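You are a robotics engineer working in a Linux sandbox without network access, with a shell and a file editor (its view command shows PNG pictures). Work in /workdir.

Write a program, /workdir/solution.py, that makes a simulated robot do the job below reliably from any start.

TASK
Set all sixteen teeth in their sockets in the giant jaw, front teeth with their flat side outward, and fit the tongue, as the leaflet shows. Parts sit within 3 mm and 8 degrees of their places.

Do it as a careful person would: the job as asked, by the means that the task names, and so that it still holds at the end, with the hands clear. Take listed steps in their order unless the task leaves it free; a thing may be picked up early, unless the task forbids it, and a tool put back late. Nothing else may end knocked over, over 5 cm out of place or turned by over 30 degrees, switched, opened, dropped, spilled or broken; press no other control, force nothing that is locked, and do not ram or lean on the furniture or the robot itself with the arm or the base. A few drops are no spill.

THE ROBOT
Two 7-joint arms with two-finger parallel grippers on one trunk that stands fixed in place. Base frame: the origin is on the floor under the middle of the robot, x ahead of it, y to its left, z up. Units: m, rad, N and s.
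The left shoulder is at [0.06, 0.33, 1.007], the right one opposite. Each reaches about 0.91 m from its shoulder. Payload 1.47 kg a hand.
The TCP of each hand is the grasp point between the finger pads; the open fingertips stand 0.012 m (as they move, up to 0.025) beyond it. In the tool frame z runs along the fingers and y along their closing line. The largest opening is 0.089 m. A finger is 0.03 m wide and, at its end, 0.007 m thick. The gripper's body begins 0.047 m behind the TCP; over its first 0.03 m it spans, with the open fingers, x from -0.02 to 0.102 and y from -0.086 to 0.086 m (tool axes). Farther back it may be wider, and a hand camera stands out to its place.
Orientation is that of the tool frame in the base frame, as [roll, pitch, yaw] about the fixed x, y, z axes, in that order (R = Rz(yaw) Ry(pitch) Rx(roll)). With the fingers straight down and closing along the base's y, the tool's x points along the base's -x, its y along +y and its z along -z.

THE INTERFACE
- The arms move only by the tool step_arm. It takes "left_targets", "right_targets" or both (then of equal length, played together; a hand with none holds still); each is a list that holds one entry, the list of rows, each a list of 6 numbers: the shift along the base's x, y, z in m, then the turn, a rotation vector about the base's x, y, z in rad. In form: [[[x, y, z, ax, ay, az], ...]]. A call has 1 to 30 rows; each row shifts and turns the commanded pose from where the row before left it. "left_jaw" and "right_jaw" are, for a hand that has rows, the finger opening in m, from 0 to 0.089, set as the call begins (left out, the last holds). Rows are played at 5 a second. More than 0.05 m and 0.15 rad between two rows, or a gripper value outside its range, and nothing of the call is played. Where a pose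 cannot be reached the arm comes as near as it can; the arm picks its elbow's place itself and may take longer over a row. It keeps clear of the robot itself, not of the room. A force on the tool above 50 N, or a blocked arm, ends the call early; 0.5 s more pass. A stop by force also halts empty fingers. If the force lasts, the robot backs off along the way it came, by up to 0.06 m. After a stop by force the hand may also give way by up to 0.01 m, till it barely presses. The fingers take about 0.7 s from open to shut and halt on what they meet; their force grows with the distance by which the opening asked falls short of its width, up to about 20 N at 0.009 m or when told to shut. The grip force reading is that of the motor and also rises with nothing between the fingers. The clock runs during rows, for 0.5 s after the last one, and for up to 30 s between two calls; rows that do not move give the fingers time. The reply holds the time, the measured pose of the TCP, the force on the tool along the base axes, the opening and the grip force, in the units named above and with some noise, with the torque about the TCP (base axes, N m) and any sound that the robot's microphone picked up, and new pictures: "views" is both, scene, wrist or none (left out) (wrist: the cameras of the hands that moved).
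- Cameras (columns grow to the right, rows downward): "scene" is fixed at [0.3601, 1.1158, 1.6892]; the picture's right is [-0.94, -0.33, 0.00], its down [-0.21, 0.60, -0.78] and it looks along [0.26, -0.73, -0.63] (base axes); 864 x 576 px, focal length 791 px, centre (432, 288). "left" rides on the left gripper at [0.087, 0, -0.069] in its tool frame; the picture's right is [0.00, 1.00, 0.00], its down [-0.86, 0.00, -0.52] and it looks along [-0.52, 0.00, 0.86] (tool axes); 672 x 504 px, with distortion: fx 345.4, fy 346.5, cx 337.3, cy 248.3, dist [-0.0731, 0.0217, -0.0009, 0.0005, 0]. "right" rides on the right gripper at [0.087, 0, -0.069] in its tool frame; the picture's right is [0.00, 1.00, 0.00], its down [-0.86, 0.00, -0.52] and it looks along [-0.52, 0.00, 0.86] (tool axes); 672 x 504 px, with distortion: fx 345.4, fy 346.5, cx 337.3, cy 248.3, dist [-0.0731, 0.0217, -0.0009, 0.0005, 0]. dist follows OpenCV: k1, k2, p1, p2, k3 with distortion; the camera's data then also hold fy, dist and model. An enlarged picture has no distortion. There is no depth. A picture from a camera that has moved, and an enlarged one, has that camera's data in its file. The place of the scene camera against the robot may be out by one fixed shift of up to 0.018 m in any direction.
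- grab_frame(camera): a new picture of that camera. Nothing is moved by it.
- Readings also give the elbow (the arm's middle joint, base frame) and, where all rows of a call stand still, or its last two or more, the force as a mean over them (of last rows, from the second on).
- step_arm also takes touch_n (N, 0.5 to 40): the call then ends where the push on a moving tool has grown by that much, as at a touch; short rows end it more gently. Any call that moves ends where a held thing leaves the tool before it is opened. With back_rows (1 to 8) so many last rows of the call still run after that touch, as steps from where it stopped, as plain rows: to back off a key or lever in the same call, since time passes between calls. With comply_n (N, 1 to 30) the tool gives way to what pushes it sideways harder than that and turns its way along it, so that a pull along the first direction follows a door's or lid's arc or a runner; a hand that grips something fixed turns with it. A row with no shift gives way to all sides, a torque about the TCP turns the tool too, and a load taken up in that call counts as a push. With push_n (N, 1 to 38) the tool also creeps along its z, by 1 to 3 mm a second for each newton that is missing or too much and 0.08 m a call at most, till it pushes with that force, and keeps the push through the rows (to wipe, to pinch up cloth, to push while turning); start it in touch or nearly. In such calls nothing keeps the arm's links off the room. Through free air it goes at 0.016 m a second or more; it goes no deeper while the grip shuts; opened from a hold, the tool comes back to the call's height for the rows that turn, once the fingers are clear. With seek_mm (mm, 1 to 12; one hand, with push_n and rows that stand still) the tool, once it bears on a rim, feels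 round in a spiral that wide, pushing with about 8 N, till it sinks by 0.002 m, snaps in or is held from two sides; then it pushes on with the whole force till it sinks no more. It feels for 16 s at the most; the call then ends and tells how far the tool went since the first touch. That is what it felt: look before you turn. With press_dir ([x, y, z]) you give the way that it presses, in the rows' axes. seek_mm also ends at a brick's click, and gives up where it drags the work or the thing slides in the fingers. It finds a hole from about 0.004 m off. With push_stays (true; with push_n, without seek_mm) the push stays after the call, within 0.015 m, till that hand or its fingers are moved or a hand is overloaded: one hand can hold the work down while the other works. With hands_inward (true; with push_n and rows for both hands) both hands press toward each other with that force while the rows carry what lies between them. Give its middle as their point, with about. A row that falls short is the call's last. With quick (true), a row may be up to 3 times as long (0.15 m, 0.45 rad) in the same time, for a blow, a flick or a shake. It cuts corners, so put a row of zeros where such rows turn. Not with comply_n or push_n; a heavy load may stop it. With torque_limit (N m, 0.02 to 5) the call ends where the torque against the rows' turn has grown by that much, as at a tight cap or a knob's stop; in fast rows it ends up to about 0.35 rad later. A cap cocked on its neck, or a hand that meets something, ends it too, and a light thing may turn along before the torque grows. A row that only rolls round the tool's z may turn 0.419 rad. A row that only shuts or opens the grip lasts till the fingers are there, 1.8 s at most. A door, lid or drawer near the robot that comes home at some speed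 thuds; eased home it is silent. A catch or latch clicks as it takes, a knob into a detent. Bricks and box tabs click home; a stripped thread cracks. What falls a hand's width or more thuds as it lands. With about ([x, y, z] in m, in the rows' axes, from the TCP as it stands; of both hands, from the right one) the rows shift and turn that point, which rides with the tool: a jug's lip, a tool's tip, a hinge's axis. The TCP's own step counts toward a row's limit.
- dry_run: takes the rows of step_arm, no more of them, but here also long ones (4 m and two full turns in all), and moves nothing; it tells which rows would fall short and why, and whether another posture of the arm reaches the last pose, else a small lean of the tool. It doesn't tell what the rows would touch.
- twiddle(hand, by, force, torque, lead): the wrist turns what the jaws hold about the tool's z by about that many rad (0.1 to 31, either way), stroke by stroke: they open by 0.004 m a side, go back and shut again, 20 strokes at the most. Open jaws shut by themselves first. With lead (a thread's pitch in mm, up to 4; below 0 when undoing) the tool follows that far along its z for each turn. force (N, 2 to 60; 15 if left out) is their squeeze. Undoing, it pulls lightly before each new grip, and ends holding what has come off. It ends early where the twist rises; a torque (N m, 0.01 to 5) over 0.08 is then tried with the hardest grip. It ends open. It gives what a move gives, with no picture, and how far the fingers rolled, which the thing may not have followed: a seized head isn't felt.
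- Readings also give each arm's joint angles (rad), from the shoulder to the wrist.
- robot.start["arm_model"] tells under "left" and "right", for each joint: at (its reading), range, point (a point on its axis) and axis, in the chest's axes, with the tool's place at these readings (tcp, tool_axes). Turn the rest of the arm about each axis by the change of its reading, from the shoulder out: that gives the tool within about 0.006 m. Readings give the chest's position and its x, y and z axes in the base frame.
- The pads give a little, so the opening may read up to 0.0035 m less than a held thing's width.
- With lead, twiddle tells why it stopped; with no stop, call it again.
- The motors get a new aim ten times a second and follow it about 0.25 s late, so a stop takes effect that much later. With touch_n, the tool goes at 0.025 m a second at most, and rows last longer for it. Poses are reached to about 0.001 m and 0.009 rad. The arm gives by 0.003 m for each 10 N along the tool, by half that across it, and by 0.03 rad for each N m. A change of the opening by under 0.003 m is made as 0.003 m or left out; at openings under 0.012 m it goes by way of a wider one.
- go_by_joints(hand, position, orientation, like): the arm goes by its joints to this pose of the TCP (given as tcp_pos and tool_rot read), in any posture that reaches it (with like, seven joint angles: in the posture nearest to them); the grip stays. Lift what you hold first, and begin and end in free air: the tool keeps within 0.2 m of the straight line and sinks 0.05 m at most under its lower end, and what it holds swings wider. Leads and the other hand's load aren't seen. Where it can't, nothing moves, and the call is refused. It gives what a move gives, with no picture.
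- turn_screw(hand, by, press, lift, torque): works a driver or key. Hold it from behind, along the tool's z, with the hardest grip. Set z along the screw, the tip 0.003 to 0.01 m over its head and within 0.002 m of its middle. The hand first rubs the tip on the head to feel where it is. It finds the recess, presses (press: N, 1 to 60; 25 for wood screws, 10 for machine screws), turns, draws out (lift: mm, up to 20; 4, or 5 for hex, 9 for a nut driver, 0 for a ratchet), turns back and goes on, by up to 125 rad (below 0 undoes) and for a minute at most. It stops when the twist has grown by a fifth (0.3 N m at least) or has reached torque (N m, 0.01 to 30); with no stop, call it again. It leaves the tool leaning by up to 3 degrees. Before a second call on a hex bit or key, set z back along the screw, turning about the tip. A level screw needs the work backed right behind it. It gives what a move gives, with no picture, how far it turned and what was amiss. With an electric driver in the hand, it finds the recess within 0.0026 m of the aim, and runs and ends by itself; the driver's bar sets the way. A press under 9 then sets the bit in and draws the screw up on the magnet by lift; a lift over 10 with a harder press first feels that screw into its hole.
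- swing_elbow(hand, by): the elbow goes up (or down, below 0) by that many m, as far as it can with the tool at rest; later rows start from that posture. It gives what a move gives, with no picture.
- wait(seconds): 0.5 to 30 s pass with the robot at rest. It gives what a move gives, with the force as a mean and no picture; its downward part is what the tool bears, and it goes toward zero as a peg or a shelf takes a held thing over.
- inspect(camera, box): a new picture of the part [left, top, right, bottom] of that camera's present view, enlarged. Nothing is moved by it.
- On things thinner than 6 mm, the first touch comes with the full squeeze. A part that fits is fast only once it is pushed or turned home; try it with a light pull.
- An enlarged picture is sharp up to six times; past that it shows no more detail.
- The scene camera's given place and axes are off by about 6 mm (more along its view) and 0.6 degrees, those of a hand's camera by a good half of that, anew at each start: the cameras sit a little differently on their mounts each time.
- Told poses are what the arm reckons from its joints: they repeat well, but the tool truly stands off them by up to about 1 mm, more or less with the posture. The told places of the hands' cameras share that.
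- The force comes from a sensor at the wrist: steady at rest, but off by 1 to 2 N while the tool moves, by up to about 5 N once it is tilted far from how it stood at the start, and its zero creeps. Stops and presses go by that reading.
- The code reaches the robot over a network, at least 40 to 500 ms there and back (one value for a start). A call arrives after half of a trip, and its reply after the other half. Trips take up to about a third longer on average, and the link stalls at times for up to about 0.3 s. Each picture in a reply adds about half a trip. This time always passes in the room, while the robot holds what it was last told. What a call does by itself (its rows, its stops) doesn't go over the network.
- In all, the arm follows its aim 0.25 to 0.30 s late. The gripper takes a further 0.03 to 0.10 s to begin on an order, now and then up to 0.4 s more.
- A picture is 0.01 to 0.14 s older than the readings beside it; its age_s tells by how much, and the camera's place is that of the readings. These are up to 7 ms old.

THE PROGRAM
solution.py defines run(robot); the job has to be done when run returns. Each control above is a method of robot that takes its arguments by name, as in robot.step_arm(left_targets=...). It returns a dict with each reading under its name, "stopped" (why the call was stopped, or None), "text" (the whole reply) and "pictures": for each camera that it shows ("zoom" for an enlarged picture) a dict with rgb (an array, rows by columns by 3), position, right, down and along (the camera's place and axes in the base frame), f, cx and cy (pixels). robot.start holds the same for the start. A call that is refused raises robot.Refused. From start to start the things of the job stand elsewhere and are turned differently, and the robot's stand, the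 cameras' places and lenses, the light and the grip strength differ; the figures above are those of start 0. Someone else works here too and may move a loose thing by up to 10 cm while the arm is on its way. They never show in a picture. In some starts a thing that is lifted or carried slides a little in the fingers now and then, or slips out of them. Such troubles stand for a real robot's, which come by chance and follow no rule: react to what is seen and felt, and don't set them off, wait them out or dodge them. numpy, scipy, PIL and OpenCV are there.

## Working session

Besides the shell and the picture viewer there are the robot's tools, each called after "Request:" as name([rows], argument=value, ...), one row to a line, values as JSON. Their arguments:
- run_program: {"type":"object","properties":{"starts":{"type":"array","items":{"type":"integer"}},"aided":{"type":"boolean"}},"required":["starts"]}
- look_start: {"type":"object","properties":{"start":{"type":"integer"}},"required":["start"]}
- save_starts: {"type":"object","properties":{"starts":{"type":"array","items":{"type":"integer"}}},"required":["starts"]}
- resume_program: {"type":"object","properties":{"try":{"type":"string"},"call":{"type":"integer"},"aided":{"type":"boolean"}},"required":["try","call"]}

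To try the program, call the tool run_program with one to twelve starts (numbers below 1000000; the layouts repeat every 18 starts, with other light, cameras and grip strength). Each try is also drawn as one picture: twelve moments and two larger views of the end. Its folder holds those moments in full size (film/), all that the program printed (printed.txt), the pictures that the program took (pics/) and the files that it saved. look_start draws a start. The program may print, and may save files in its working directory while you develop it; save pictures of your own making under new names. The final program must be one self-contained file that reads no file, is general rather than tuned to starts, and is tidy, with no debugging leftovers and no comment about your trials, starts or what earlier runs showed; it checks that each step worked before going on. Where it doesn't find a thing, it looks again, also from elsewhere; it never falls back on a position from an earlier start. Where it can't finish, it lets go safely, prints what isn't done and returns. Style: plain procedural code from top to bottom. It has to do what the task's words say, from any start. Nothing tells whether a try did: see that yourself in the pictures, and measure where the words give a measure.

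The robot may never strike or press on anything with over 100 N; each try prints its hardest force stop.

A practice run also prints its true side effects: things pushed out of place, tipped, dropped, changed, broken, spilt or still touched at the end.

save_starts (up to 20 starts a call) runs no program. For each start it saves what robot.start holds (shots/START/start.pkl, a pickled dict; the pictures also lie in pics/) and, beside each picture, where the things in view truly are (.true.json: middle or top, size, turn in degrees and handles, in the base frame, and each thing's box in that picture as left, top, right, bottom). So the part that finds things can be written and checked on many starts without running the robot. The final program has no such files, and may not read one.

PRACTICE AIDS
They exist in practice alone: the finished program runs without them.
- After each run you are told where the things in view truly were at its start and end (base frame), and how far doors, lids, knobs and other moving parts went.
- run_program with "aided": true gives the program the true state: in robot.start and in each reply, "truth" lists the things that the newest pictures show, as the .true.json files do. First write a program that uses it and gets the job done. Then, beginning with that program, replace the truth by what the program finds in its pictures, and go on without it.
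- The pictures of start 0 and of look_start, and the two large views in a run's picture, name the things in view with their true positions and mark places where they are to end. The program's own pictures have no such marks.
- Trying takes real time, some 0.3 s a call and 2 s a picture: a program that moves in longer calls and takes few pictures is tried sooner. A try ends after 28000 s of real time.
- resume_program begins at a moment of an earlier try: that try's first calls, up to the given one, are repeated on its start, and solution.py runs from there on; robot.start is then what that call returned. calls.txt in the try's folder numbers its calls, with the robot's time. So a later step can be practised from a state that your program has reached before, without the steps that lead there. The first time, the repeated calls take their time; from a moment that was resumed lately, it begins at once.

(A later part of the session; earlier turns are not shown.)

```bash
cd /workdir && sed -n 420,860p solution.py
```

```text
    T, found = max((fit([view], T, shapes, (5, 4, 3, 2, 1.5), spread) for T in starts), key=lambda f: agreement(f[1]))
    found = found[(found[:, 7] > 0) & (abs(found[:, 6]) < MM) & (agreement(found) > 0.5)]
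    return carry(inv(T), found[:, :3]), found[:, 3:6] @ view['T'][:3, :3]


def calibrate(near, far, jaw):
    """The jaw's pose and each hand's errors from near and far views, or None if the near ones do not bear them out."""
    spread = np.r_[np.tile(ERROR_SPREAD, 2), np.array([.01, .01, 20, 50, 50, .15]) * np.repeat([DEG, MM], 3)]
    total = np.zeros(24)
    errors = {'left': total[:9], 'right': total[9:18]}
    for scale in (5, 3, 2):
        rows, gaps = [], []
        for v in near + far:
            points, normals = sighting(corrected(v, errors[v['hand']]), jaw)
            found, k = np.c_[carry(jaw, points), normals @ v['T'][:3, :3].T], 9 * HANDS.index(v['hand'])
            gaps.append(((v['T'][:3, 3] - found[:, :3]) * found[:, 3:]).sum(1))
            rows.append(np.zeros((len(found), 24)))
            rows[-1][:, k:k + 9] = -np.c_[in_axes(motion_rows(found, v['T'][:3, 3]), v['T']), found[:, 3:]]
            rows[-1][:, 18:] = motion_rows(found, jaw[:3, 3])
        step = robust_step(np.vstack(rows), np.concatenate(gaps), 1 / 20, scale * MM, spread, -total)
        total += step
        jaw = frame(step[18:21], jaw[:3, 3] + step[21:]) @ frame(at=-jaw[:3, 3]) @ jaw
    sound = [v['hand'] for v, gap in zip(near, gaps) if len(gap) and abs(gap).mean() < 2 * MM]
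    return (jaw, errors) if min(map(sound.count, HANDS)) >= 2 and len(sound) >= len(near) - 2 else None


def tray_shapes(colour):
    return [(body, coolness, 60) for body in TRAY_BODIES[colour]]


def find_trays(views):
    trays = {colour: find_on_table(views, colour_share(views, TABLE + 0.003, colour, (PALE, RED, OTHER)) ** 3,
                                   bodies[-1], tray_shapes(colour), np.arange(-88, 90, 4) * DEG)
             for colour, bodies in TRAY_BODIES.items()}
    return {colour: T for colour, T in trays.items() if T is not None}


def fixed_solids(jaw, trays):
    solids = [carry(jaw, s) for s in JAW_SOLIDS]
    for colour, T in trays.items():
        solids += [carry(T, s) for s in TRAY_BODIES[colour] + [TONGUE_HOLDER] * (colour == BLUE)]
    return solids


def find_clutter(views, jaw, trays):
    """Height map of all that is neither table nor kit: the space through which no camera saw either."""
    blocks = [(RED, jaw, np.vstack(JAW_SOLIDS))] + [(colour, T, TRAY_BLOCK) for colour, T in trays.items()]
    floors = []
    for v in views:
        seen = classes(v)
        floor = np.where(seen == WOOD, 0, 255).astype(np.uint8)
        for colour, T, body in blocks:
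            within = np.zeros_like(floor)
            paint(within, project(v, carry(T, body)))
            floor[(seen == colour) & ((within > 0) | (colour == BLUE))] = int(body[:, 2].max() / MM)
        floors.append(cv2.dilate(floor, np.ones((3, 3), np.uint8)))
    height = np.full((len(MAP_X), len(MAP_Y)), 0.4, np.float32)
    for level in range(180, -1, -6):
        free = np.any([on_plane(v, f, TABLE + level * MM, 255) <= level for v, f in zip(views, floors)], 0)
        height[free] = level * MM
    table = np.zeros(height.shape, np.uint8)
    paint(table, np.argwhere(ndimage.binary_opening(height == 0, iterations=3))[:, ::-1])
    kit = np.zeros_like(table)
    for solid in fixed_solids(jaw, trays):
        paint(kit, on_grid(solid))
    height[(cv2.dilate(kit, np.ones((3, 3), np.uint8)) > 0) | (table == 0)] = 0
    things, count = ndimage.label(ndimage.binary_opening(height > 0, np.ones((11, 11))))
    pale, clutter = colour_share(views, TABLE, PALE), np.zeros_like(height)
    for k in range(1, count + 1):
        is_leaflet = (pale[things == k] > 0.6).sum() * CELL ** 2 > 0.018
        footprint = ndimage.binary_dilation(things == k, iterations=3)
        clutter[footprint] = np.minimum(height, 1 if is_leaflet else LOW_CLUTTER)[footprint]
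    return clutter, table > 0


def surface_map(solids, clutter):
    """Height above the table of the top of the fixed things, on the map's grid."""
    height = np.zeros(clutter.shape, np.float32)
    for solid in sorted(solids, key=lambda s: s[:, 2].max()):
        top = solid[:, 2].max()
        paint(height, on_grid(solid[solid[:, 2] > top - 2 * MM]), top - TABLE)
    return np.maximum(height, clutter * (ndimage.binary_erosion(clutter, iterations=3) | (clutter > LOW_CLUTTER + MM)))


def on_map(image, points):
    """The map's values under these points."""
    index = np.round((np.asarray(points)[..., :2] - [MAP_X[0], MAP_Y[0]]) / CELL).astype(int)
    return image[np.clip(index[..., 0], 0, len(MAP_X) - 1), np.clip(index[..., 1], 0, len(MAP_Y) - 1)]


# ---------------------------------------------------------------- the teeth and the tongue

def all_turns():
    """Orientations about 15 degrees apart, the upright ones among them."""
    angles = [(round_about, tilt, spin - round_about)
              for tilt in np.linspace(0, np.pi, 13)
              for round_about in np.linspace(0, 2 * np.pi, max(1, round(24 * np.sin(tilt))), endpoint=False)
              for spin in np.arange(24) * 15 * DEG]
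    return Rotation.from_euler('ZYZ', angles).as_matrix().astype(np.float32)


def extent_table(kind):
    """How far the crown reaches from its middle, by latitude and longitude in steps of 3 degrees."""
    tilt, turn = grid(np.arange(61), np.arange(-60, 61)).T * 3 * DEG
    ways = np.c_[np.sin(tilt) * np.cos(turn), np.sin(tilt) * np.sin(turn), np.cos(tilt)]
    return (ways @ (kind['crown'] - kind['middle']).T).max(1).reshape(61, 121).astype(np.float32)


TURNS = all_turns()
EXTENTS = {name: extent_table(kind) for name, kind in KINDS.items()}


def middle_of(part):
    return carry(part['T'], [KINDS[part['kind']]['middle']])[0]


def body_of(part):
    return carry(part['T'], KINDS[part['kind']]['body'])


def patches(view, colour, size):
    """Rates each pixel: 255 on a patch of the colour no larger than a part, 128 on larger ones, 1 elsewhere."""
    seen = classes(view)
    mask = cv2.morphologyEx((seen == colour).astype(np.uint8), cv2.MORPH_OPEN, np.ones((3, 3), np.uint8))
    rating = 1 + 127 * mask
    for contour in cv2.findContours(mask, cv2.RETR_EXTERNAL, cv2.CHAIN_APPROX_SIMPLE)[0]:
        if max(cv2.minAreaRect(contour)[1]) < size * view['f'] / max(view['T'][2, 3] - TABLE - 0.05, 0.1):
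            paint(rating, contour[:, 0], 255)
    return np.where(seen == UNSEEN, np.uint8(0), rating)


def blob_middles(views, colour, surface, table, size):
    """Points above the fixed things that lie on such a patch from nearly every side, the surest first."""
    levels = np.arange(0.005, 0.075, CELL)
    share = np.zeros((len(levels),) + surface.shape, np.float32)
    ratings = [patches(v, colour, size) for v in views]
    for k, z in enumerate(levels):
        rated = np.array([on_plane(v, r, TABLE + z, 0) for v, r in zip(views, ratings)])
        share[k] = (rated.sum(0) / 255 / np.maximum((rated > 0).sum(0), 3)) ** 3 * (z > surface + 0.003) * table
    share = ndimage.gaussian_filter(share, size / 16 / CELL, mode='constant')
    peaks = np.argwhere((share == ndimage.maximum_filter(share, (7, 5, 5))) & (share > 0.13))
    peaks = peaks[np.argsort(-share[tuple(peaks.T)])]
    return np.c_[MAP_X[peaks[:, 1]], MAP_Y[peaks[:, 2]], TABLE + levels[peaks[:, 0]]]


def blob_edges(view, middle, colour, feature, radius):
    """Edges of the patch of colour round a point, without any model of its shape."""
    angle = np.arange(32) * np.pi / 16
    ways = np.c_[np.cos(angle), np.sin(angle)] @ view['T'][:3, :2].T
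    spokes = middle + ways[:, None] * np.linspace(0, radius, 60)[:, None]
    seen = sample(classes(view), project(view, spokes), UNSEEN)
    begin = (seen == colour).argmax(1)
    end = ((seen != colour) & (np.arange(60) > begin[:, None])).argmax(1)
    clear = (begin < 35) & (end > begin + 3) & (seen[np.arange(32), end] != UNSEEN)
    return edges(view, spokes[clear, end[clear]], feature, 1.5 * MM, 20) if clear.sum() >= 10 else np.zeros((0, 8))


def guesses(name, found, middle, count):
    """The poses, well apart, in which this kind of crown best touches the planes found; with their misfits."""
    found = found[found[:, 7] > 0][::max(1, len(found) // 90)]
    normal = found[:, 3:6].astype(np.float32)
    reach = (((found[:, :3] - middle) * normal).sum(1) + found[:, 6]).astype(np.float32)
    x, y, z = np.moveaxis(normal @ TURNS, -1, 0)
    index = np.stack([np.arctan2(y, x) / (3 * DEG) + 60, np.arccos(np.clip(z, -1, 1)) / (3 * DEG)], -1)
    gap = reach - sample(EXTENTS[name], index, 0, cv2.INTER_LINEAR)
    weight, pairs = np.ones_like(gap), (normal[:, :, None] * normal[:, None]).reshape(-1, 9)
    for scale in (3, 1.5, 1.5):
        shift = np.linalg.solve((weight @ pairs).reshape(-1, 3, 3) + 0.01 * np.eye(3),
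                                ((weight * gap) @ normal)[..., None])[..., 0]
        weight = 1 / (1 + ((gap - shift @ normal.T) / (scale * MM)) ** 2)
    misfit, chosen = 1 - weight.mean(1), []
    symmetric = [np.eye(3), np.diag([-1., -1, 1])][:KINDS[name]['ends']]
    for _ in range(count):
        k = misfit.argmin()
        T = frame(at=middle + shift[k] - TURNS[k] @ KINDS[name]['middle'])
        T[:3, :3] = Rotation.from_matrix(TURNS[k]).as_matrix()
        chosen.append((misfit[k], name, T))
        for twin in symmetric:
            misfit[(TURNS * (TURNS[k] @ twin)).sum((1, 2)) > 1 + 2 * np.cos(45 * DEG)] = 2
    return chosen


def tilt_of(T):
    return np.arccos(np.clip(T[..., 2, 2], -1, 1))


def part_shapes(name, with_root):
    kind = KINDS[name]
    return [(kind['crown'], kind['feature'], 32)] + [(kind['root'], likeness, 16)] * with_root


def refine(views, name, T, spread=(20, 20, 20, 10, 10, 10), reaches=(3, 2, 1.5, 1), with_root=False):
    """Fits one kind of part from a first guess. The score tells how well crown and root show there."""
    kind = KINDS[name]
    T, _ = fit(views, T, part_shapes(name, with_root), reaches, spread, kind['middle'])
    crown, root = (outlines(views, T, [shape], 1.5 * MM) for shape in part_shapes(name, True))
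    root = root[carry(inv(T), root[:, :3])[:, 2] < 0.8 * kind['root'][:, 2].max()]
    return dict(kind=name, T=T, socket=None, shows=agreement(crown), score=agreement(crown) + 0.2 * agreement(root, MM))


def tilted(part, tilt):
    """The part's pose, tipped about the middle of its crown to this tilt."""
    T, middle = part['T'], middle_of(part)
    axis = np.cross([0, 0, 1], T[:3, 2])
    return frame(axis / (norm(axis) + 1e-9) * (tilt - tilt_of(T)), middle) @ frame(at=-middle) @ T


def awkwardness(part, surface):
    """How unlikely it is that a part rests like this: sunk into the table, afloat, or at an odd tilt."""
    points, tilt = body_of(part), tilt_of(part['T']) / DEG
    sunk = TABLE - points[:, 2].min()
    afloat = (points[:, 2] - TABLE - on_map(surface, points)).min()
    odd = min(3 * tilt, *[abs(tilt - usual) + rarity for usual, rarity in KINDS[part['kind']]['lies']])
    return 0.02 * np.clip(max(sunk, afloat) / MM - 2.5, 0, 10) + 0.006 * min(odd, 18)


def identify(views, middle, names, surface, also=()):
    """The part of one of these kinds that shows best near the point, or None."""
    colour, radius = (RED, 0.06) if names == ['tongue'] else (PALE, 0.028)
    found = np.vstack([np.zeros((0, 8))] + [blob_edges(v, middle, colour, KINDS[names[0]]['feature'], radius)
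                                            for v in views])
    starts = sum((guesses(name, found, middle, 5) for name in names), []) if found[:, 7].sum() >= 15 else []
    starts = [g[1:] for g in sorted(starts, key=lambda g: g[0])[:7]] + [(p['kind'], p['T']) for p in also]
    if starts and colour == PALE:    # a molar can stand on its crown, which its roots then partly hide
        tip = [*middle[:2], TABLE + on_map(surface, middle) + KINDS['molar']['crown'][:, 2].max()]
        starts += [('molar', frame(turn * DEG * Z, tip) @ frame(np.pi * X)) for turn in (0, 60, 120)]
    fits = sorted((refine(views, name, T) for name, T in starts), key=lambda p: -p['score'])
    for part in fits[:3]:
        if tilt_of(part['T']) < 20 * DEG:
            fits.append(refine(views, part['kind'], tilted(part, 0), (.1, .1, 20, 10, 10, 10)))
        elif abs(tilt_of(part['T']) - 85 * DEG) < 45 * DEG and colour == PALE:
            fits.append(refine(views, part['kind'], tilted(part, 80 * DEG), (4, 4, 20, 10, 10, 10), with_root=True))
    for part in fits:
        part['score'] -= awkwardness(part, surface)
    return max(fits, key=lambda p: p['score'], default=None)


def facing(views, point, count=8):
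    """The views that show this point, the nearest first."""
    shown = [v for v in views if not sample(v['hidden'], project(v, point[None, None]), 1).any()]
    return sorted(shown, key=lambda v: norm(v['T'][:3, 3] - point))[:count]


def without(views, parts):
    """The same views with these parts masked out."""
    masked = [dict(v, hidden=v['hidden'].copy()) for v in views]
    for v in masked:
        for part in parts:
            paint(v['hidden'], project(v, carry(part['T'], KINDS[part['kind']]['crown'])))
    return masked


def overlap(a, b):
    """Whether two findings are too near each other to be two parts."""
    return norm(middle_of(a) - middle_of(b)) < (0.04 if a['kind'] == b['kind'] == 'tongue' else 0.012)


def find_parts(views, surface, table, known):
    """All parts but the known ones, the surest first."""
    parts = []
    for names, colour, size in ((TEETH, PALE, 0.06), (['tongue'], RED, 0.125)):
        for middle in blob_middles(views, colour, surface, table, size)[:36]:
            if all(norm(middle - middle_of(p)) > (0.04 if p['kind'] == 'tongue' and colour == RED else 0.014)
                   for p in parts + known):
                part = identify(facing(views, middle), middle, names, surface)
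                if part and part['score'] > 0.45 and not any(overlap(part, p) for p in parts + known):
                    parts.append(part)
    return sorted(parts, key=lambda p: -p['score'])


# ---------------------------------------------------------------- keeping book
# A part is a dict with its kind, its pose T and the number of its socket, or None while it is loose.

def seated(job):
    return [p for p in job.parts if p['socket'] is not None]


def filled(job):
    return {p['socket'] for p in seated(job)}


def missing(job, name):
    """The empty sockets of one kind."""
    return [i for i, s in enumerate(SOCKETS) if s['kind'] == name and i not in filled(job)]


def others(job, part):
    return [p for p in job.parts if p is not part]


def set_jaw(job, jaw):
    job.jaw = jaw
    for part in seated(job):
        part['T'] = jaw @ SOCKETS[part['socket']]['T']


def note_if_seated(job, part):
    """Books the part into the empty socket in which it stands, if it does."""
    kind = KINDS[part['kind']]
    middle = frame(at=kind['middle'])
    for i in missing(job, part['kind']):
        seat = job.jaw @ SOCKETS[i]['T']
        if any(close(part['T'] @ middle, seat @ frame(end * np.pi * Z) @ middle, 2.5, 12)
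               for end in range(kind['ends'])):
            part.update(socket=i, T=seat)


# ---------------------------------------------------------------- planning a grip

MARGINS = (1, 2, 3, 5)                    # mm of room round the fingers
MARGIN_COSTS = (np.inf, 1.5, 0.7, 0.3)    # what it costs not to have that much
SLACK = 0.004                             # each finger opens this far from the part
CRUISE = TABLE + 0.15                     # height of the TCP on its way
PALM = np.vstack([box((-22, 0, 27), (-52, -26, 0, 26, 52), (-48, -74)), box((-32, 34), (-52, 0, 52), (-100, -125)),
                  box((-55,), (-16, 0, 16), (-83, -101, -119)), box((75, 111), (-13, 13), (-82,)),
                  box((99,), (-13, 13), (-66,))] + [ring(z, 48, 48, 48, 2, 0, 8) for z in (-150, -190, -230, -280)])
WRIST = np.vstack([ring(-20, 55, 55, 55, 2, 0, 8), ring(-50, 30, 30, 30, 2, 0, 8)])
# Tilt, roll and cost of each way to lay a part down. Stood steeply on its tip, the tongue sinks onto its peg.
LYING = [(81, roll, 7) for roll in (0, 90, 180, 270)]
RESTS = dict(incisor=LYING, canine=LYING, premolar=LYING, molar=LYING + [(180, 0, 7)],
             tongue=[(0, 0, 7), (42, 0, 7), (42, 180, 7), (76, 0, 13), (76, 180, 13), (180, 0, 7)])


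def densely(body):
    """A lofted body with more rings, 1.5 mm apart."""
    rings = body.reshape(-1, 24, 3)
    heights = rings[:, 0, 2]
    at = np.interp(np.arange(heights[0], heights[-1] + 1.5 * MM, 1.5 * MM), heights, np.arange(len(rings)))
    low = np.minimum(at.astype(int), len(rings) - 2)
    return (rings[low] + (rings[low + 1] - rings[low]) * (at - low)[:, None, None]).reshape(-1, 3)


def pinches(part):
    """The pieces of a part that the fingers can close on, each with a closing line and a cost.

    A tooth is best held across its crown, else end to end or slantwise; the first slant is level as it lies now.
    The tongue is held across its blade, or else by the peg, from peg to top, or by the faces of its upper edge.
    """
    crown, root = (densely(KINDS[part['kind']][piece]) for piece in ('crown', 'root'))
    if part['kind'] == 'tongue':
        return ([(crown, X + slope * Z, 4 * abs(slope)) for slope in (0, .15, -.15, .3, -.3, .65, -.65)]
                + [(root[root[:, 2] < 0.011], axis, 4) for axis in (X, Y)]
                + [(np.r_[crown, root], Z + slope * X, 4) for slope in (.15, -.15)]
                + [(box((np.copysign(x, part['T'][2, 0]),), (y,), (18.7, 39)), Z, 5)
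                   for x in (4, 10) for y in (26, -26)])
    slants = np.arctan2(-part['T'][2, 0], part['T'][2, 1]) + np.arange(6) * 30 * DEG
    return ([(crown, Y, 0), (crown, X, 0.8)] + [(np.r_[crown, root], Z + 0.16 * low, 4) for low in (X, -X, Y, -Y)]
            + [(crown, np.cos(angle) * X + np.sin(angle) * Y, 5) for angle in slants])


def enters(points, body):
    """Whether any point of each set of points lies in the box round a body."""
    return ((points > body.min(0) - MM) & (points < body.max(0) + MM)).all(-1).any(-1)


def grips_for(part):
    """Every way to hold the part: tool poses in the part's frame, widths and costs.

    The inset is how far the points of contact lie inside the pads' edges; near an edge the part gets squeezed out.
    """
    poses, widths, costs = [], [], []
    bodies = [KINDS[part['kind']][piece] for piece in ('crown', 'root')]
    lean, side, across, inset = grid(np.arange(48) * 7.5 * DEG, (0, np.pi), (-1, -.5, 0, .5, 1), (3, 4.5, 6, 8, 12)).T
    for piece, axis, cost in pinches(part):
        along = piece @ axis / norm(axis)
        width = np.ptp(along)
        nearness = np.exp(np.array([along - along.max(), along.min() - along]) / (0.25 * MM))
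        a, b = nearness @ piece / nearness.sum(1)[:, None]
        T = (frame(Rotation.align_vectors([axis], [Y])[0].as_rotvec(), (a + b) / 2) @ FINGERS_DOWN
             @ frame(np.outer(lean, Y)) @ frame(np.outer(side, Z)))
        skew = abs((a - b) / 2 @ T[:, :3, :3])
        aside = across * np.maximum((15 - np.minimum(inset, 8)) * MM - skew[:, 0], 0)
        T = T @ frame(at=np.c_[aside, 0 * aside, inset * MM + skew[:, 2] - fingertip(width)])
        fouled = sum(enters(carry(T, finger_points(width)), body) for body in bodies if not enters(piece, body))
        poses.append(T)
        widths.append(np.full(len(T), width))
        costs.append(np.where(fouled, np.inf, cost + 0.2 * np.maximum(8 - inset, 0) ** 2 + 0.15 * abs(across)))
    return dict(T=np.concatenate(poses), width=np.concatenate(widths), cost=np.concatenate(costs))


def finger_points(width):
    """Points on all that the fingers sweep between holding this width and letting go."""
    tip, shut = fingertip(width) / MM, width / 2 / MM
    wide = shut + SLACK / MM * (width > 0)
    half = np.vstack([box((-15, -11, -7, 0, 7, 11, 15), (shut,), tip - np.array([0, 4, 8, 14, 22, 32])),
                      box((-15, -7, 0, 7, 15), (wide + 1.5, wide + 7), tip - np.array([0, 8, 18])),
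                      box((-8, 0, 8), (wide + 12,), tip - np.array([8, 18, 30]))]
                     + [box((-15, 0, 15), (wide + out,), (tip - back,))
                        for out, back in ((22, 40), (32, 56), (50, 72))])
    return np.vstack([half, half * [1, -1, 1]])


def ceilings(job, parts):
    """Height maps with 1 mm cells, in 0.1 mm: how high a point must be to keep each margin from the fixed things
    and from these parts."""
    height = cv2.resize((job.clutter * 1e4).astype(np.int16), None, fx=4, fy=4, interpolation=cv2.INTER_NEAREST)
    height[:max(0, 4 * job.table.any(1).argmax() - 20)] = -1000
    solids = fixed_solids(job.jaw, job.trays) + [carry(p['T'], densely(KINDS[p['kind']][piece]))
                                                 for p in parts for piece in ('crown', 'root')]
    slices = [(z[z <= level].max(), solid[z > level - 1.5]) for solid in solids for z in [(solid[:, 2] - TABLE) / MM]
              for level in np.unique(np.ceil(z / 1.5)) * 1.5]
    kit = np.full_like(height, -1000)
    for top, points in sorted(slices, key=lambda s: s[0]):
        paint(kit, on_grid(points, MM), int(top * 10))
    return [cv2.dilate(np.maximum(height, kit), cv2.getStructuringElement(cv2.MORPH_ELLIPSE, (2 * m - 1,) * 2))
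            + np.int16(8 * m - 8) for m in MARGINS]


def clear_round(job, part):
    """Sets the ceilings for moving this part. Clutter that was mapped on the very spot where it lies is the part."""
    if body_of(part)[:, 2].min() < TABLE + 0.005:
        paint(job.clutter, on_grid(carry(part['T'], KINDS[part['kind']]['body'] * [1.2, 1.2, 1])), 0)
    job.ceilings = ceilings(job, others(job, part))


def touching(ceiling_maps, points):
    """For each map, whether any point of each set of points lies under it."""
    rows, columns = ceiling_maps[0].shape
    cell = (np.clip((points[..., 0] - MAP_X[0]) / MM + 0.5, 0, rows - 1).astype(np.int32) * columns
            + np.clip((points[..., 1] - MAP_Y[0]) / MM + 0.5, 0, columns - 1).astype(np.int32))
    return [((points[..., 2] - TABLE) * 1e4 < ceiling.take(cell)).any(-1) for ceiling in ceiling_maps]


def wrist_of(hand, T):
    """Where the last bending joint lies for this tool pose."""
    behind = T[..., :3, 3] - 0.247 * T[..., :3, 2]
    aside = np.cross(T[..., :3, 2], np.cross(SHOULDER[hand] - behind, T[..., :3, 2]))
    return behind + 0.076 * aside / norm(aside, axis=-1, keepdims=True)


def stretch(hand, T):
    """How far the arm has to reach for this tool pose; it is straight at 0.649."""
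    return norm(wrist_of(hand, T) - SHOULDER[hand], axis=-1)


def bearing(hand, point):
    """Azimuth of a point as seen from the shoulder."""
    return np.arctan2(point[..., 1] - SHOULDER[hand][1], point[..., 0] - SHOULDER[hand][0])


def wrapped(angle):
```

```bash
cd /workdir && sed -n 860,1230p solution.py
```

```text
def wrapped(angle):
    return (angle + np.pi) % (2 * np.pi) - np.pi


def swing_of(T):
    """The tool's turn about its own axis, as the azimuth that its x axis has once it is tipped upright."""
    return np.arctan2(T[..., 1, 0] + T[..., 0, 1], T[..., 0, 0] - T[..., 1, 1])


def above(T, height=CRUISE):
    T = T.copy()
    T[..., 2, 3] = np.maximum(T[..., 2, 3], height)
    return T


def grip_costs(job, grips, T):
    """For each hand and grip, the cost of holding a part that stands at T; infinite where that cannot be."""
    tool = T @ grips['T']
    lean, roll = np.pi - tilt_of(tool), np.arcsin(np.clip(abs(tool[:, 2, 1]), 0, 1))
    cost = np.full((2, len(tool)), np.inf, np.float32)
    some = np.flatnonzero((lean < 76 * DEG) & (roll < 50 * DEG))
    for row, hand in zip(cost, HANDS):
        reach = np.maximum(stretch(hand, tool[some]), stretch(hand, above(tool[some])))
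        twist = abs(wrapped(swing_of(tool[some]) - bearing(hand, tool[some, :3, 3] - 0.2 * tool[some, :3, 2])))
        able = (reach < 0.636) & (twist < 155 * DEG)
        k = some[able]
        row[k] = ((lean[k] / (45 * DEG)) ** 3 + 0.3 * lean[k] + (roll[k] / (20 * DEG)) ** 2
                  + (twist[able] / (140 * DEG)) ** 4 + np.maximum(reach[able] - 0.6, 0) / 0.04
                  + np.select(touching(job.ceilings[-1:], wrist_of(hand, tool[k])[:, None] + WRIST), [np.inf]))
    for width in np.unique(grips['width']):
        k = np.flatnonzero(np.isfinite(cost).any(0) & (grips['width'] == width))
        cost[:, k] += np.select(touching(job.ceilings[-1:], carry(tool[k], PALM)), [np.inf])
        k = k[np.isfinite(cost[:, k]).any(0)]
        cost[:, k] += np.select(touching(job.ceilings, carry(tool[k], finger_points(width))), MARGIN_COSTS)
    for hand, failed in job.failures:
        cost[HANDS.index(hand), close(tool, failed, 15, 25)] += 3
        cost[:, close(tool, failed, 25, 181) & (abs(tool[:, :3, 1] @ failed[:3, 1]) > 0.93)] += 2
    return cost


def anchor(job, stop):
    """Pose of the thing that a place belongs to."""
    return job.jaw if stop['on'] == 'jaw' else job.trays.get(stop['on'], np.eye(4))


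def seat_of(job, stop):
    return anchor(job, stop) @ stop['T']


def is_free(job, T, moving):
    """Whether no other loose part stands in or lies over this seat."""
    mouth = carry(T, [[0, 0, 0.032]])[0]
    return all(p is moving or p['socket'] is not None or norm(body_of(p) - mouth, axis=1).min() > 0.019
               for p in job.parts)


def seat_stops(job, part, seats, lifts, cost):
    """Places to let go of the part in these holes, at the bottom or a little above it."""
    return [dict(seat, T=seat['T'] @ frame([0, 0, end * np.pi]), lift=lift * MM, cost=cost + (lift / 6) ** 1.5)
            for seat in seats if seat['kind'] == part['kind'] and is_free(job, seat_of(job, seat), part)
            for end in range(KINDS[part['kind']]['ends']) for lift in lifts]


def socket_stops(job, part):
    """The arch is filled from the middle outward, so that each tooth meets one neighbour only."""
    empty = [dict(SOCKETS[i], on='jaw', socket=i) for i in missing(job, part['kind'])]
    next_up = [s for s in empty if not any(e['socket'] == s['socket'] - 2 for e in empty)]
    return [] if job.stale else seat_stops(job, part, next_up, (1, 4, 8, 11), 0)


def hole_stops(job, part):
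    """Empty holes of the trays, in which a tooth can stand to be gripped anew."""
    return seat_stops(job, part, [hole for hole in HOLES if hole['on'] in job.trays], (1, 5), 4)


def open_spots(job, part):
    """The points of the map, with a rating of how well the part could lie at each: free all round and within reach."""
    room = ndimage.distance_transform_edt(job.ceilings[0][::4, ::4] < 20) * CELL
    inland = ndimage.distance_transform_edt(job.table) * CELL - 0.025 * (part['kind'] == 'tongue')
    points = grid(MAP_X, MAP_Y).reshape(room.shape + (2,))
    far = np.min([norm(points - shoulder[:2], axis=-1) for shoulder in SHOULDER.values()], 0)
    merit = np.minimum(room, 0.055) + np.minimum(inland, 0.06) - 0.4 * np.maximum(far - 0.68, 0)
    return points, merit - 0.1 * ((room < 0.02) | (inland < 0.036) | (far > 0.85))


def table_stops(job, part):
    """Ways to lay the part down at a few open spots of the table."""
    body, stops = KINDS[part['kind']]['body'], []
    points, merit = open_spots(job, part)
    for _ in range(4):
        spot = np.unravel_index(merit.argmax(), merit.shape)
        for tilt, roll, cost in RESTS[part['kind']] if merit[spot] > 0.015 else []:
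            for turn in range(0, 360, 30):
                T = frame(turn * DEG * Z) @ frame(tilt * DEG * X) @ frame(roll * DEG * Z)
                laid = carry(T, body)
                T = frame(at=[*(points[spot] - laid.mean(0)[:2]), TABLE - laid[:, 2].min()]) @ T
                shadow = carry(T, body * [1.3, 1.3, 1]) * [1, 1, 0] + [0, 0, TABLE + 0.004]
                if not touching(job.ceilings[-1:], shadow)[0]:
                    stops.append(dict(on='table', T=T, lift=0.001, cost=cost + 30 * (0.115 - merit[spot])))
        merit[norm(points - points[spot], axis=-1) < 0.2] = -1
    return stops


def plan(job, part, grips, start, barred=(), worst_rest=np.inf):
    """The best next move of a part (None if there is none), and what each hand and grip would cost from there on.

    Plans backward from the sockets, and adds tray holes and then the table as stops till there is a good way.
    `start` is what each hand and grip cost to begin with; a stop's `rest` is the cost of all moves after it.
    """
    stops, costs, best = [], [], dict(cost=np.inf)
    onward = np.full(start.shape, np.inf)
    for stage, (stops_at, good) in enumerate(((socket_stops, 7), (hole_stops, 16), (table_stops, 0))):
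        for stop in stops_at(job, part):
            stops.append(dict(stop, rest=0 if stage == 0 else np.inf))
            costs.append(grip_costs(job, grips, raised(seat_of(job, stop), stop['lift'])))
        for again in range(2 * stage + 1):
            for stop, cost in zip(stops, costs) if again else ():
                stop['rest'] = min(stop['rest'], (cost + onward + grips['cost']).min())
            for stop, cost in zip(stops, costs):
                onward = np.minimum(onward, cost + stop['cost'] + stop['rest'])
        for stop, cost in zip(stops, costs):
            total = start + cost + stop['cost'] + min(stop['rest'], worst_rest)
            if total.min() < best['cost'] and stop['on'] not in barred:
                hand, k = np.unravel_index(total.argmin(), total.shape)
                best = dict(cost=total.min(), hand=HANDS[hand], grip=grips['T'][k], width=grips['width'][k], stop=stop)
        if best['cost'] < good:
            break
    return best, onward + grips['cost']


# ---------------------------------------------------------------- planning a push

PUSH_STEP = 0.005


def push_table():
    """Ways to hold the shut fingers for a push along x, at each step of a line that passes over the origin."""
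    azimuth, lean, swing = grid(np.arange(12) * 30 * DEG, np.arange(5) * 15 * DEG, np.arange(4) * 90 * DEG).T
    T = (frame(np.c_[np.cos(azimuth), np.sin(azimuth), 0 * lean] * lean[:, None]) @ frame(np.outer(swing, Z))
         @ FINGERS_DOWN @ frame(at=-fingertip(0) * Z))
    T[:, 2, 3] += 0.004 - carry(T, finger_points(0))[..., 2].min(1)
    T = frame(at=np.outer(np.arange(-14, 15) * PUSH_STEP, X))[:, None] @ T
    return dict(T=T.reshape(-1, 4, 4), width=np.zeros(T.shape[:2]).ravel(), cost=1.5 * abs(np.cos(swing)))


PUSHES = push_table()


def plan_push(job, part, grips, onward, limit):
    """Hand, first and last pose of the best straight push, if with all later moves it costs less than the limit.

    Where no single push makes a grip possible, the one that gains most room is taken.
    """
    kind, steps = KINDS[part['kind']], np.arange(29)[:, None]
    body = carry(part['T'], np.vstack([densely(kind['crown']), densely(kind['root'])])[::5] * [0.85, 0.85, 1])
    centre = carry(part['T'], [0.85 * kind['middle']])[0]
    with_part = SimpleNamespace(ceilings=ceilings(job, job.parts), failures=job.failures)
    inland, merit, best = ndimage.distance_transform_edt(job.table) * CELL, open_spots(job, part)[1], None
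    for heading in np.arange(0, 360, 10) * DEG:
        line = frame(heading * Z, [*centre[:2], body_of(part)[:, 2].min()])
        shifts = np.outer(np.arange(1, 15) * PUSH_STEP, line[:3, 0])
        blocked = touching(job.ceilings[:1], body + shifts[:, None] + 0.002 * Z)[0]
        blocked |= on_map(inland, centre + shifts) < min(0.05, on_map(inland, centre))
        if blocked[:3].any():
            continue
        clear, path = (grip_costs(world, PUSHES, line).reshape(2, 29, -1) for world in (with_part, job))
        first = 14 - np.isfinite(clear[:, 14::-1]).argmax(1)[:, None]
        path = np.maximum(path, np.take_along_axis(clear, first, 1))
        for n in [n for n in (3, 6, 10, 14) if not blocked[:n].any()]:
            cost = np.where((steps >= first) & (steps <= first + n + 1), path, 0).max(1) + PUSHES['cost'] + 8 + n / 5
            if cost.min() < limit:
                after = (grip_costs(job, grips, frame(at=shifts[n - 1]) @ part['T']) + onward).min()
                gain = on_map(merit, centre + shifts[n - 1]) - on_map(merit, centre)
                total = cost.min() + min(after, 120 - 300 * gain if gain > 0 else np.inf)
                if total < limit:
                    hand, k = np.unravel_index(cost.argmin(), cost.shape)
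                    begin = line @ PUSHES['T'].reshape(29, -1, 4, 4)[first[hand, 0, k], k]
                    limit, best = total, (HANDS[hand], begin, frame(at=(n + 1) * shifts[0]) @ begin)
    return best


# ---------------------------------------------------------------- moving and looking

NARROW = 0.015    # opening at which the fingers hide little
LINKS = (0.2977, 0.3512)    # upper arm and forearm
HOVER = 0.04      # how far above its goal the hand stops to look


def ask(job, control, **arguments):
    """Calls the robot and keeps the newest of each reading."""
    job.now = {**job.now, **getattr(job.robot, control)(**arguments)}
    return job.now


def tool_of(job, hand):
    turn = Rotation.from_euler('xyz', job.now[hand + '_tool_rot']).as_rotvec()
    return frame(turn, job.now[hand + '_tcp_pos'] + job.errors[hand][6:])


def opening(job, hand):
    return job.now[hand + '_gripper_width']


def coordinates(hand, T, twist=0):
    """A tool pose as position, lean and swing; of the swing's values, the nearest to this twist of the wrist."""
    heading = bearing(hand, T[:3, 3] - 0.2 * T[:3, 2]) + twist
    swing = heading + wrapped(swing_of(T) - heading)
    return np.r_[T[:3, 3], turn_of(T @ FINGERS_DOWN @ frame([0, 0, -swing]))[:2], swing]


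def rows_through(job, hand, poses, step):
    """The rows for step_arm that lead through these poses, with a halt at each corner."""
    twist = job.now[hand + '_joint angles'][6] * (1 if hand == 'left' else -1)
    corners = [coordinates(hand, tool_of(job, hand), twist)] + [coordinates(hand, T) for T in poses]
    rows = []
    for a, b in zip(corners, corners[1:]):
        count = max(norm((b - a)[:3]) / step, (norm((b - a)[3:5]) + abs(b - a)[5]) / 0.13)
        way = np.linspace(a, b, int(count) + 2)
        turns = frame(way[:, 3:] * [1, 1, 0]) @ frame(way[:, 3:] * [0, 0, 1])
        rows += np.c_[np.diff(way[:, :3], axis=0), turn_of(turns[1:] @ inv(turns[:-1]))].tolist()
        rows += [[0.0] * 6] * int(count > 0.5 and b is not corners[-1])
    return rows


def move(job, ways, jaw=None, step=0.04, rest=1, **options):
    """Moves each hand through its list of poses. True if all have arrived."""
    rows = {hand: rows_through(job, hand, poses, step) for hand, poses in ways.items()}
    count = max(map(len, rows.values())) + rest
    options.update({hand + '_jaw': float(jaw) for hand in ways if jaw is not None})
    for first in range(0, count, 30):
        targets = {hand + '_targets': [(rows[hand] + [[0.0] * 6] * count)[:count][first:first + 30]] for hand in ways}
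        if ask(job, 'step_arm', **targets, **options)['stopped']:
            return False
    return all(close(tool_of(job, hand), poses[-1], 3, 2.5) for hand, poses in ways.items())


def set_fingers(job, hand, width):
    ask(job, 'step_arm', **{hand + '_targets': [[[0.0] * 6] * 4], hand + '_jaw': float(width)})


def eye_pose(job, hand, eye, pitch):
    """The tool pose that puts the camera here, pulled in toward the shoulder as far as the arm's reach needs."""
    T = frame([0, 0, bearing(hand, eye)]) @ FINGERS_DOWN @ frame([0, pitch * DEG, 0])
    T[:3, 3] = eye - T[:3, :3] @ job.cameras[hand]['T'][:3, 3]
    while stretch(hand, T) > 0.63:
        T[:2, 3] += 0.01 * (SHOULDER[hand] - T[:3, 3])[:2]
    return T


def posture(hand, T):
    """Joint angles that come near this tool pose with the elbow on top."""
    arm, side = wrist_of(hand, T) - SHOULDER[hand], -1 if hand == 'left' else 1
    reach, heading, slope = min(norm(arm), 0.648), np.arctan2(arm[1], arm[0]), np.arccos(arm[2] / norm(arm))
    upper, fore = (np.arccos((a * a + reach ** 2 - b * b) / (2 * a * reach)) for a, b in (LINKS, LINKS[::-1]))
    upper, fore = slope - upper - 0.177, slope + fore + 0.223
    tool = np.arctan2(T[:2, 2] @ [np.cos(heading), np.sin(heading)], T[2, 2]) % (2 * np.pi)
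    return [side * heading, upper, 0, fore - upper, 0, tool - fore, -side * wrapped(swing_of(T) - heading)]


def fly(job, hand, goal, height=CRUISE + 0.01):
    """Goes up, and then by the joints to this height above the goal; that keeps the arm from winding itself up."""
    if tool_of(job, hand)[2, 3] < height - 0.005:
        move(job, {hand: [above(tool_of(job, hand), height)]}, rest=0)
    T = above(goal, height)
    try:
        ask(job, 'go_by_joints', hand=hand, position=(T[:3, 3] - job.errors[hand][6:]).tolist(),
            orientation=Rotation.from_matrix(T[:3, :3]).as_euler('xyz').tolist(),
            like=[float(q) for q in posture(hand, T)])
    except job.robot.Refused:
        move(job, {hand: [T]})


def park(job, hand):
    """Takes the hand out of the way, high beside its shoulder."""
    eye = np.array([0.45, SHOULDER[hand][1] * 1.6, 1.13])
    goal = eye_pose(job, hand, eye, 31)
    if not close(tool_of(job, hand), goal, 30, 30):
        fly(job, hand, goal)


def travel(job, hand, goal, jaw):
    """Parks the other hand, then brings this empty one to the goal from above."""
    park(job, HANDS[1 - HANDS.index(hand)])
    fly(job, hand, goal)
    return move(job, {hand: [goal]}, jaw)


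def bring(job, hand, goal):
    """Carries a part to the goal, low and straight if the arm can."""
    if move(job, {hand: [above(tool_of(job, hand)), above(goal), goal]}) or not holds(job, hand):
        return holds(job, hand)
    fly(job, hand, goal, CRUISE + 0.03)
    return move(job, {hand: [goal]}) and holds(job, hand)


def photo(job, hand, point=None, size=0.07):
    """A view from the hand's camera; with a point, an enlarged one that shows about this size round it."""
    camera = job.cameras[hand]
    if point is None:
        picture = ask(job, 'grab_frame', camera=hand)['pictures'][hand]
    else:
        lens, full = dict(camera, T=tool_of(job, hand) @ camera['T']), np.array(camera['hidden'].shape[::-1])
        half = full * np.clip(size * lens['f'] / norm(point - lens['T'][:3, 3]) / full[1], 1 / 6, 1) / 2
        centre = np.clip(project(lens, point), half, full - half)
        area = np.r_[centre - half, centre + half].round().astype(int).tolist()
        picture = ask(job, 'inspect', camera=hand, box=area)['pictures']['zoom']
    return make_view(picture, hand, tool_of(job, hand), opening(job, hand), job.errors[hand], job.gains[hand])


def close_up(job, hand, part):
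    return photo(job, hand, middle_of(part), KINDS[part['kind']]['field'])


def sweep(job):
    """Views of the whole table, from other places each time."""
    views, shift = [], (0, 0.06, -0.06, 0.03, -0.03)[job.sweeps % 5]
    job.sweeps += 1
    ys = np.linspace(-0.5, 0.1, 5) + shift
    for x, pitch, y in [(0.6, 43, y) for y in ys] + [(0.82, 31, y) for y in ys[::-1]]:
        eye = np.array([x - abs(shift) / 2, y, 1.07])
        goals = {hand: [eye_pose(job, hand, eye + aside * Y, pitch)] for hand, aside in (('right', 0), ('left', 0.55))}
        for hand in [] if views else HANDS[::-1]:
            fly(job, hand, goals[hand][0])
        move(job, goals, NARROW)
        views += [photo(job, hand) for hand in HANDS]
    return views


def look_around(job, point, size, turn=0):
    """Enlarged views of a point from three sides."""
    hand = min(HANDS, key=lambda h: norm(point - SHOULDER[h]))
    heading, views = bearing(hand, point), []
    eyes = carry(frame([0, 0, heading + turn], [*point[:2], 1.015]), [(-.05, .14, 0), (-.14, 0, 0), (-.05, -.14, 0)])
    eyes[:, 0] = np.minimum(eyes[:, 0], 0.83)
    for eye in min(eyes, eyes[::-1], key=lambda e: norm(e[0] - tool_of(job, hand)[:3, 3])):
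        goal = eye_pose(job, hand, eye, 38)
        move(job, {hand: [goal]}) if views else travel(job, hand, goal, NARROW)
        views.append(photo(job, hand, point, size))
    return views


def circle_jaw(job, hand, jaw):
    """Enlarged views of the jaw, with the camera turned a different way for each."""
    views, target = [], jaw[:3, 3] + [0, 0, 0.044]
    side, camera = 80 if hand == 'left' else -80, job.cameras[hand]['T']
    for distance, turn, least in ((0.24, side, 0), (0.2, 0, 31), (0.24, -side, 0), (0.3, 0, 60)):
        for lean in range(least, 70, 3):
            T = frame(bearing(hand, target) * Z) @ frame(-lean * DEG * Y) @ frame(turn * DEG * Z) @ FINGERS_DOWN
            T[:3, 3] = target - T[:3, :3] @ (camera[:3, 3] + distance * camera[:3, 2])
            if stretch(hand, T) < 0.63:
                travel(job, hand, T, NARROW)
                views.append(photo(job, hand, target, 0.22))
                break
    return views


# ---------------------------------------------------------------- knowing where things are

def look_closely(job, part):
    """Finds out anew what and where a loose part is. Returns the views, or None if it is not there."""
    names, size = (['tongue'], 0.13) if part['kind'] == 'tongue' else (TEETH, 0.085)
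    views = []
    for turn in (0, 0.7):
        views += without(look_around(job, middle_of(part), size, turn), seated(job))
        found = identify(views, middle_of(part), names, job.surface, [part])
        if found and found['score'] > 0.7:
            break
    if not found or found['score'] < 0.5 or any(overlap(found, p) for p in others(job, part)):
        job.parts = others(job, part)
        return None
    part.update(found)
```

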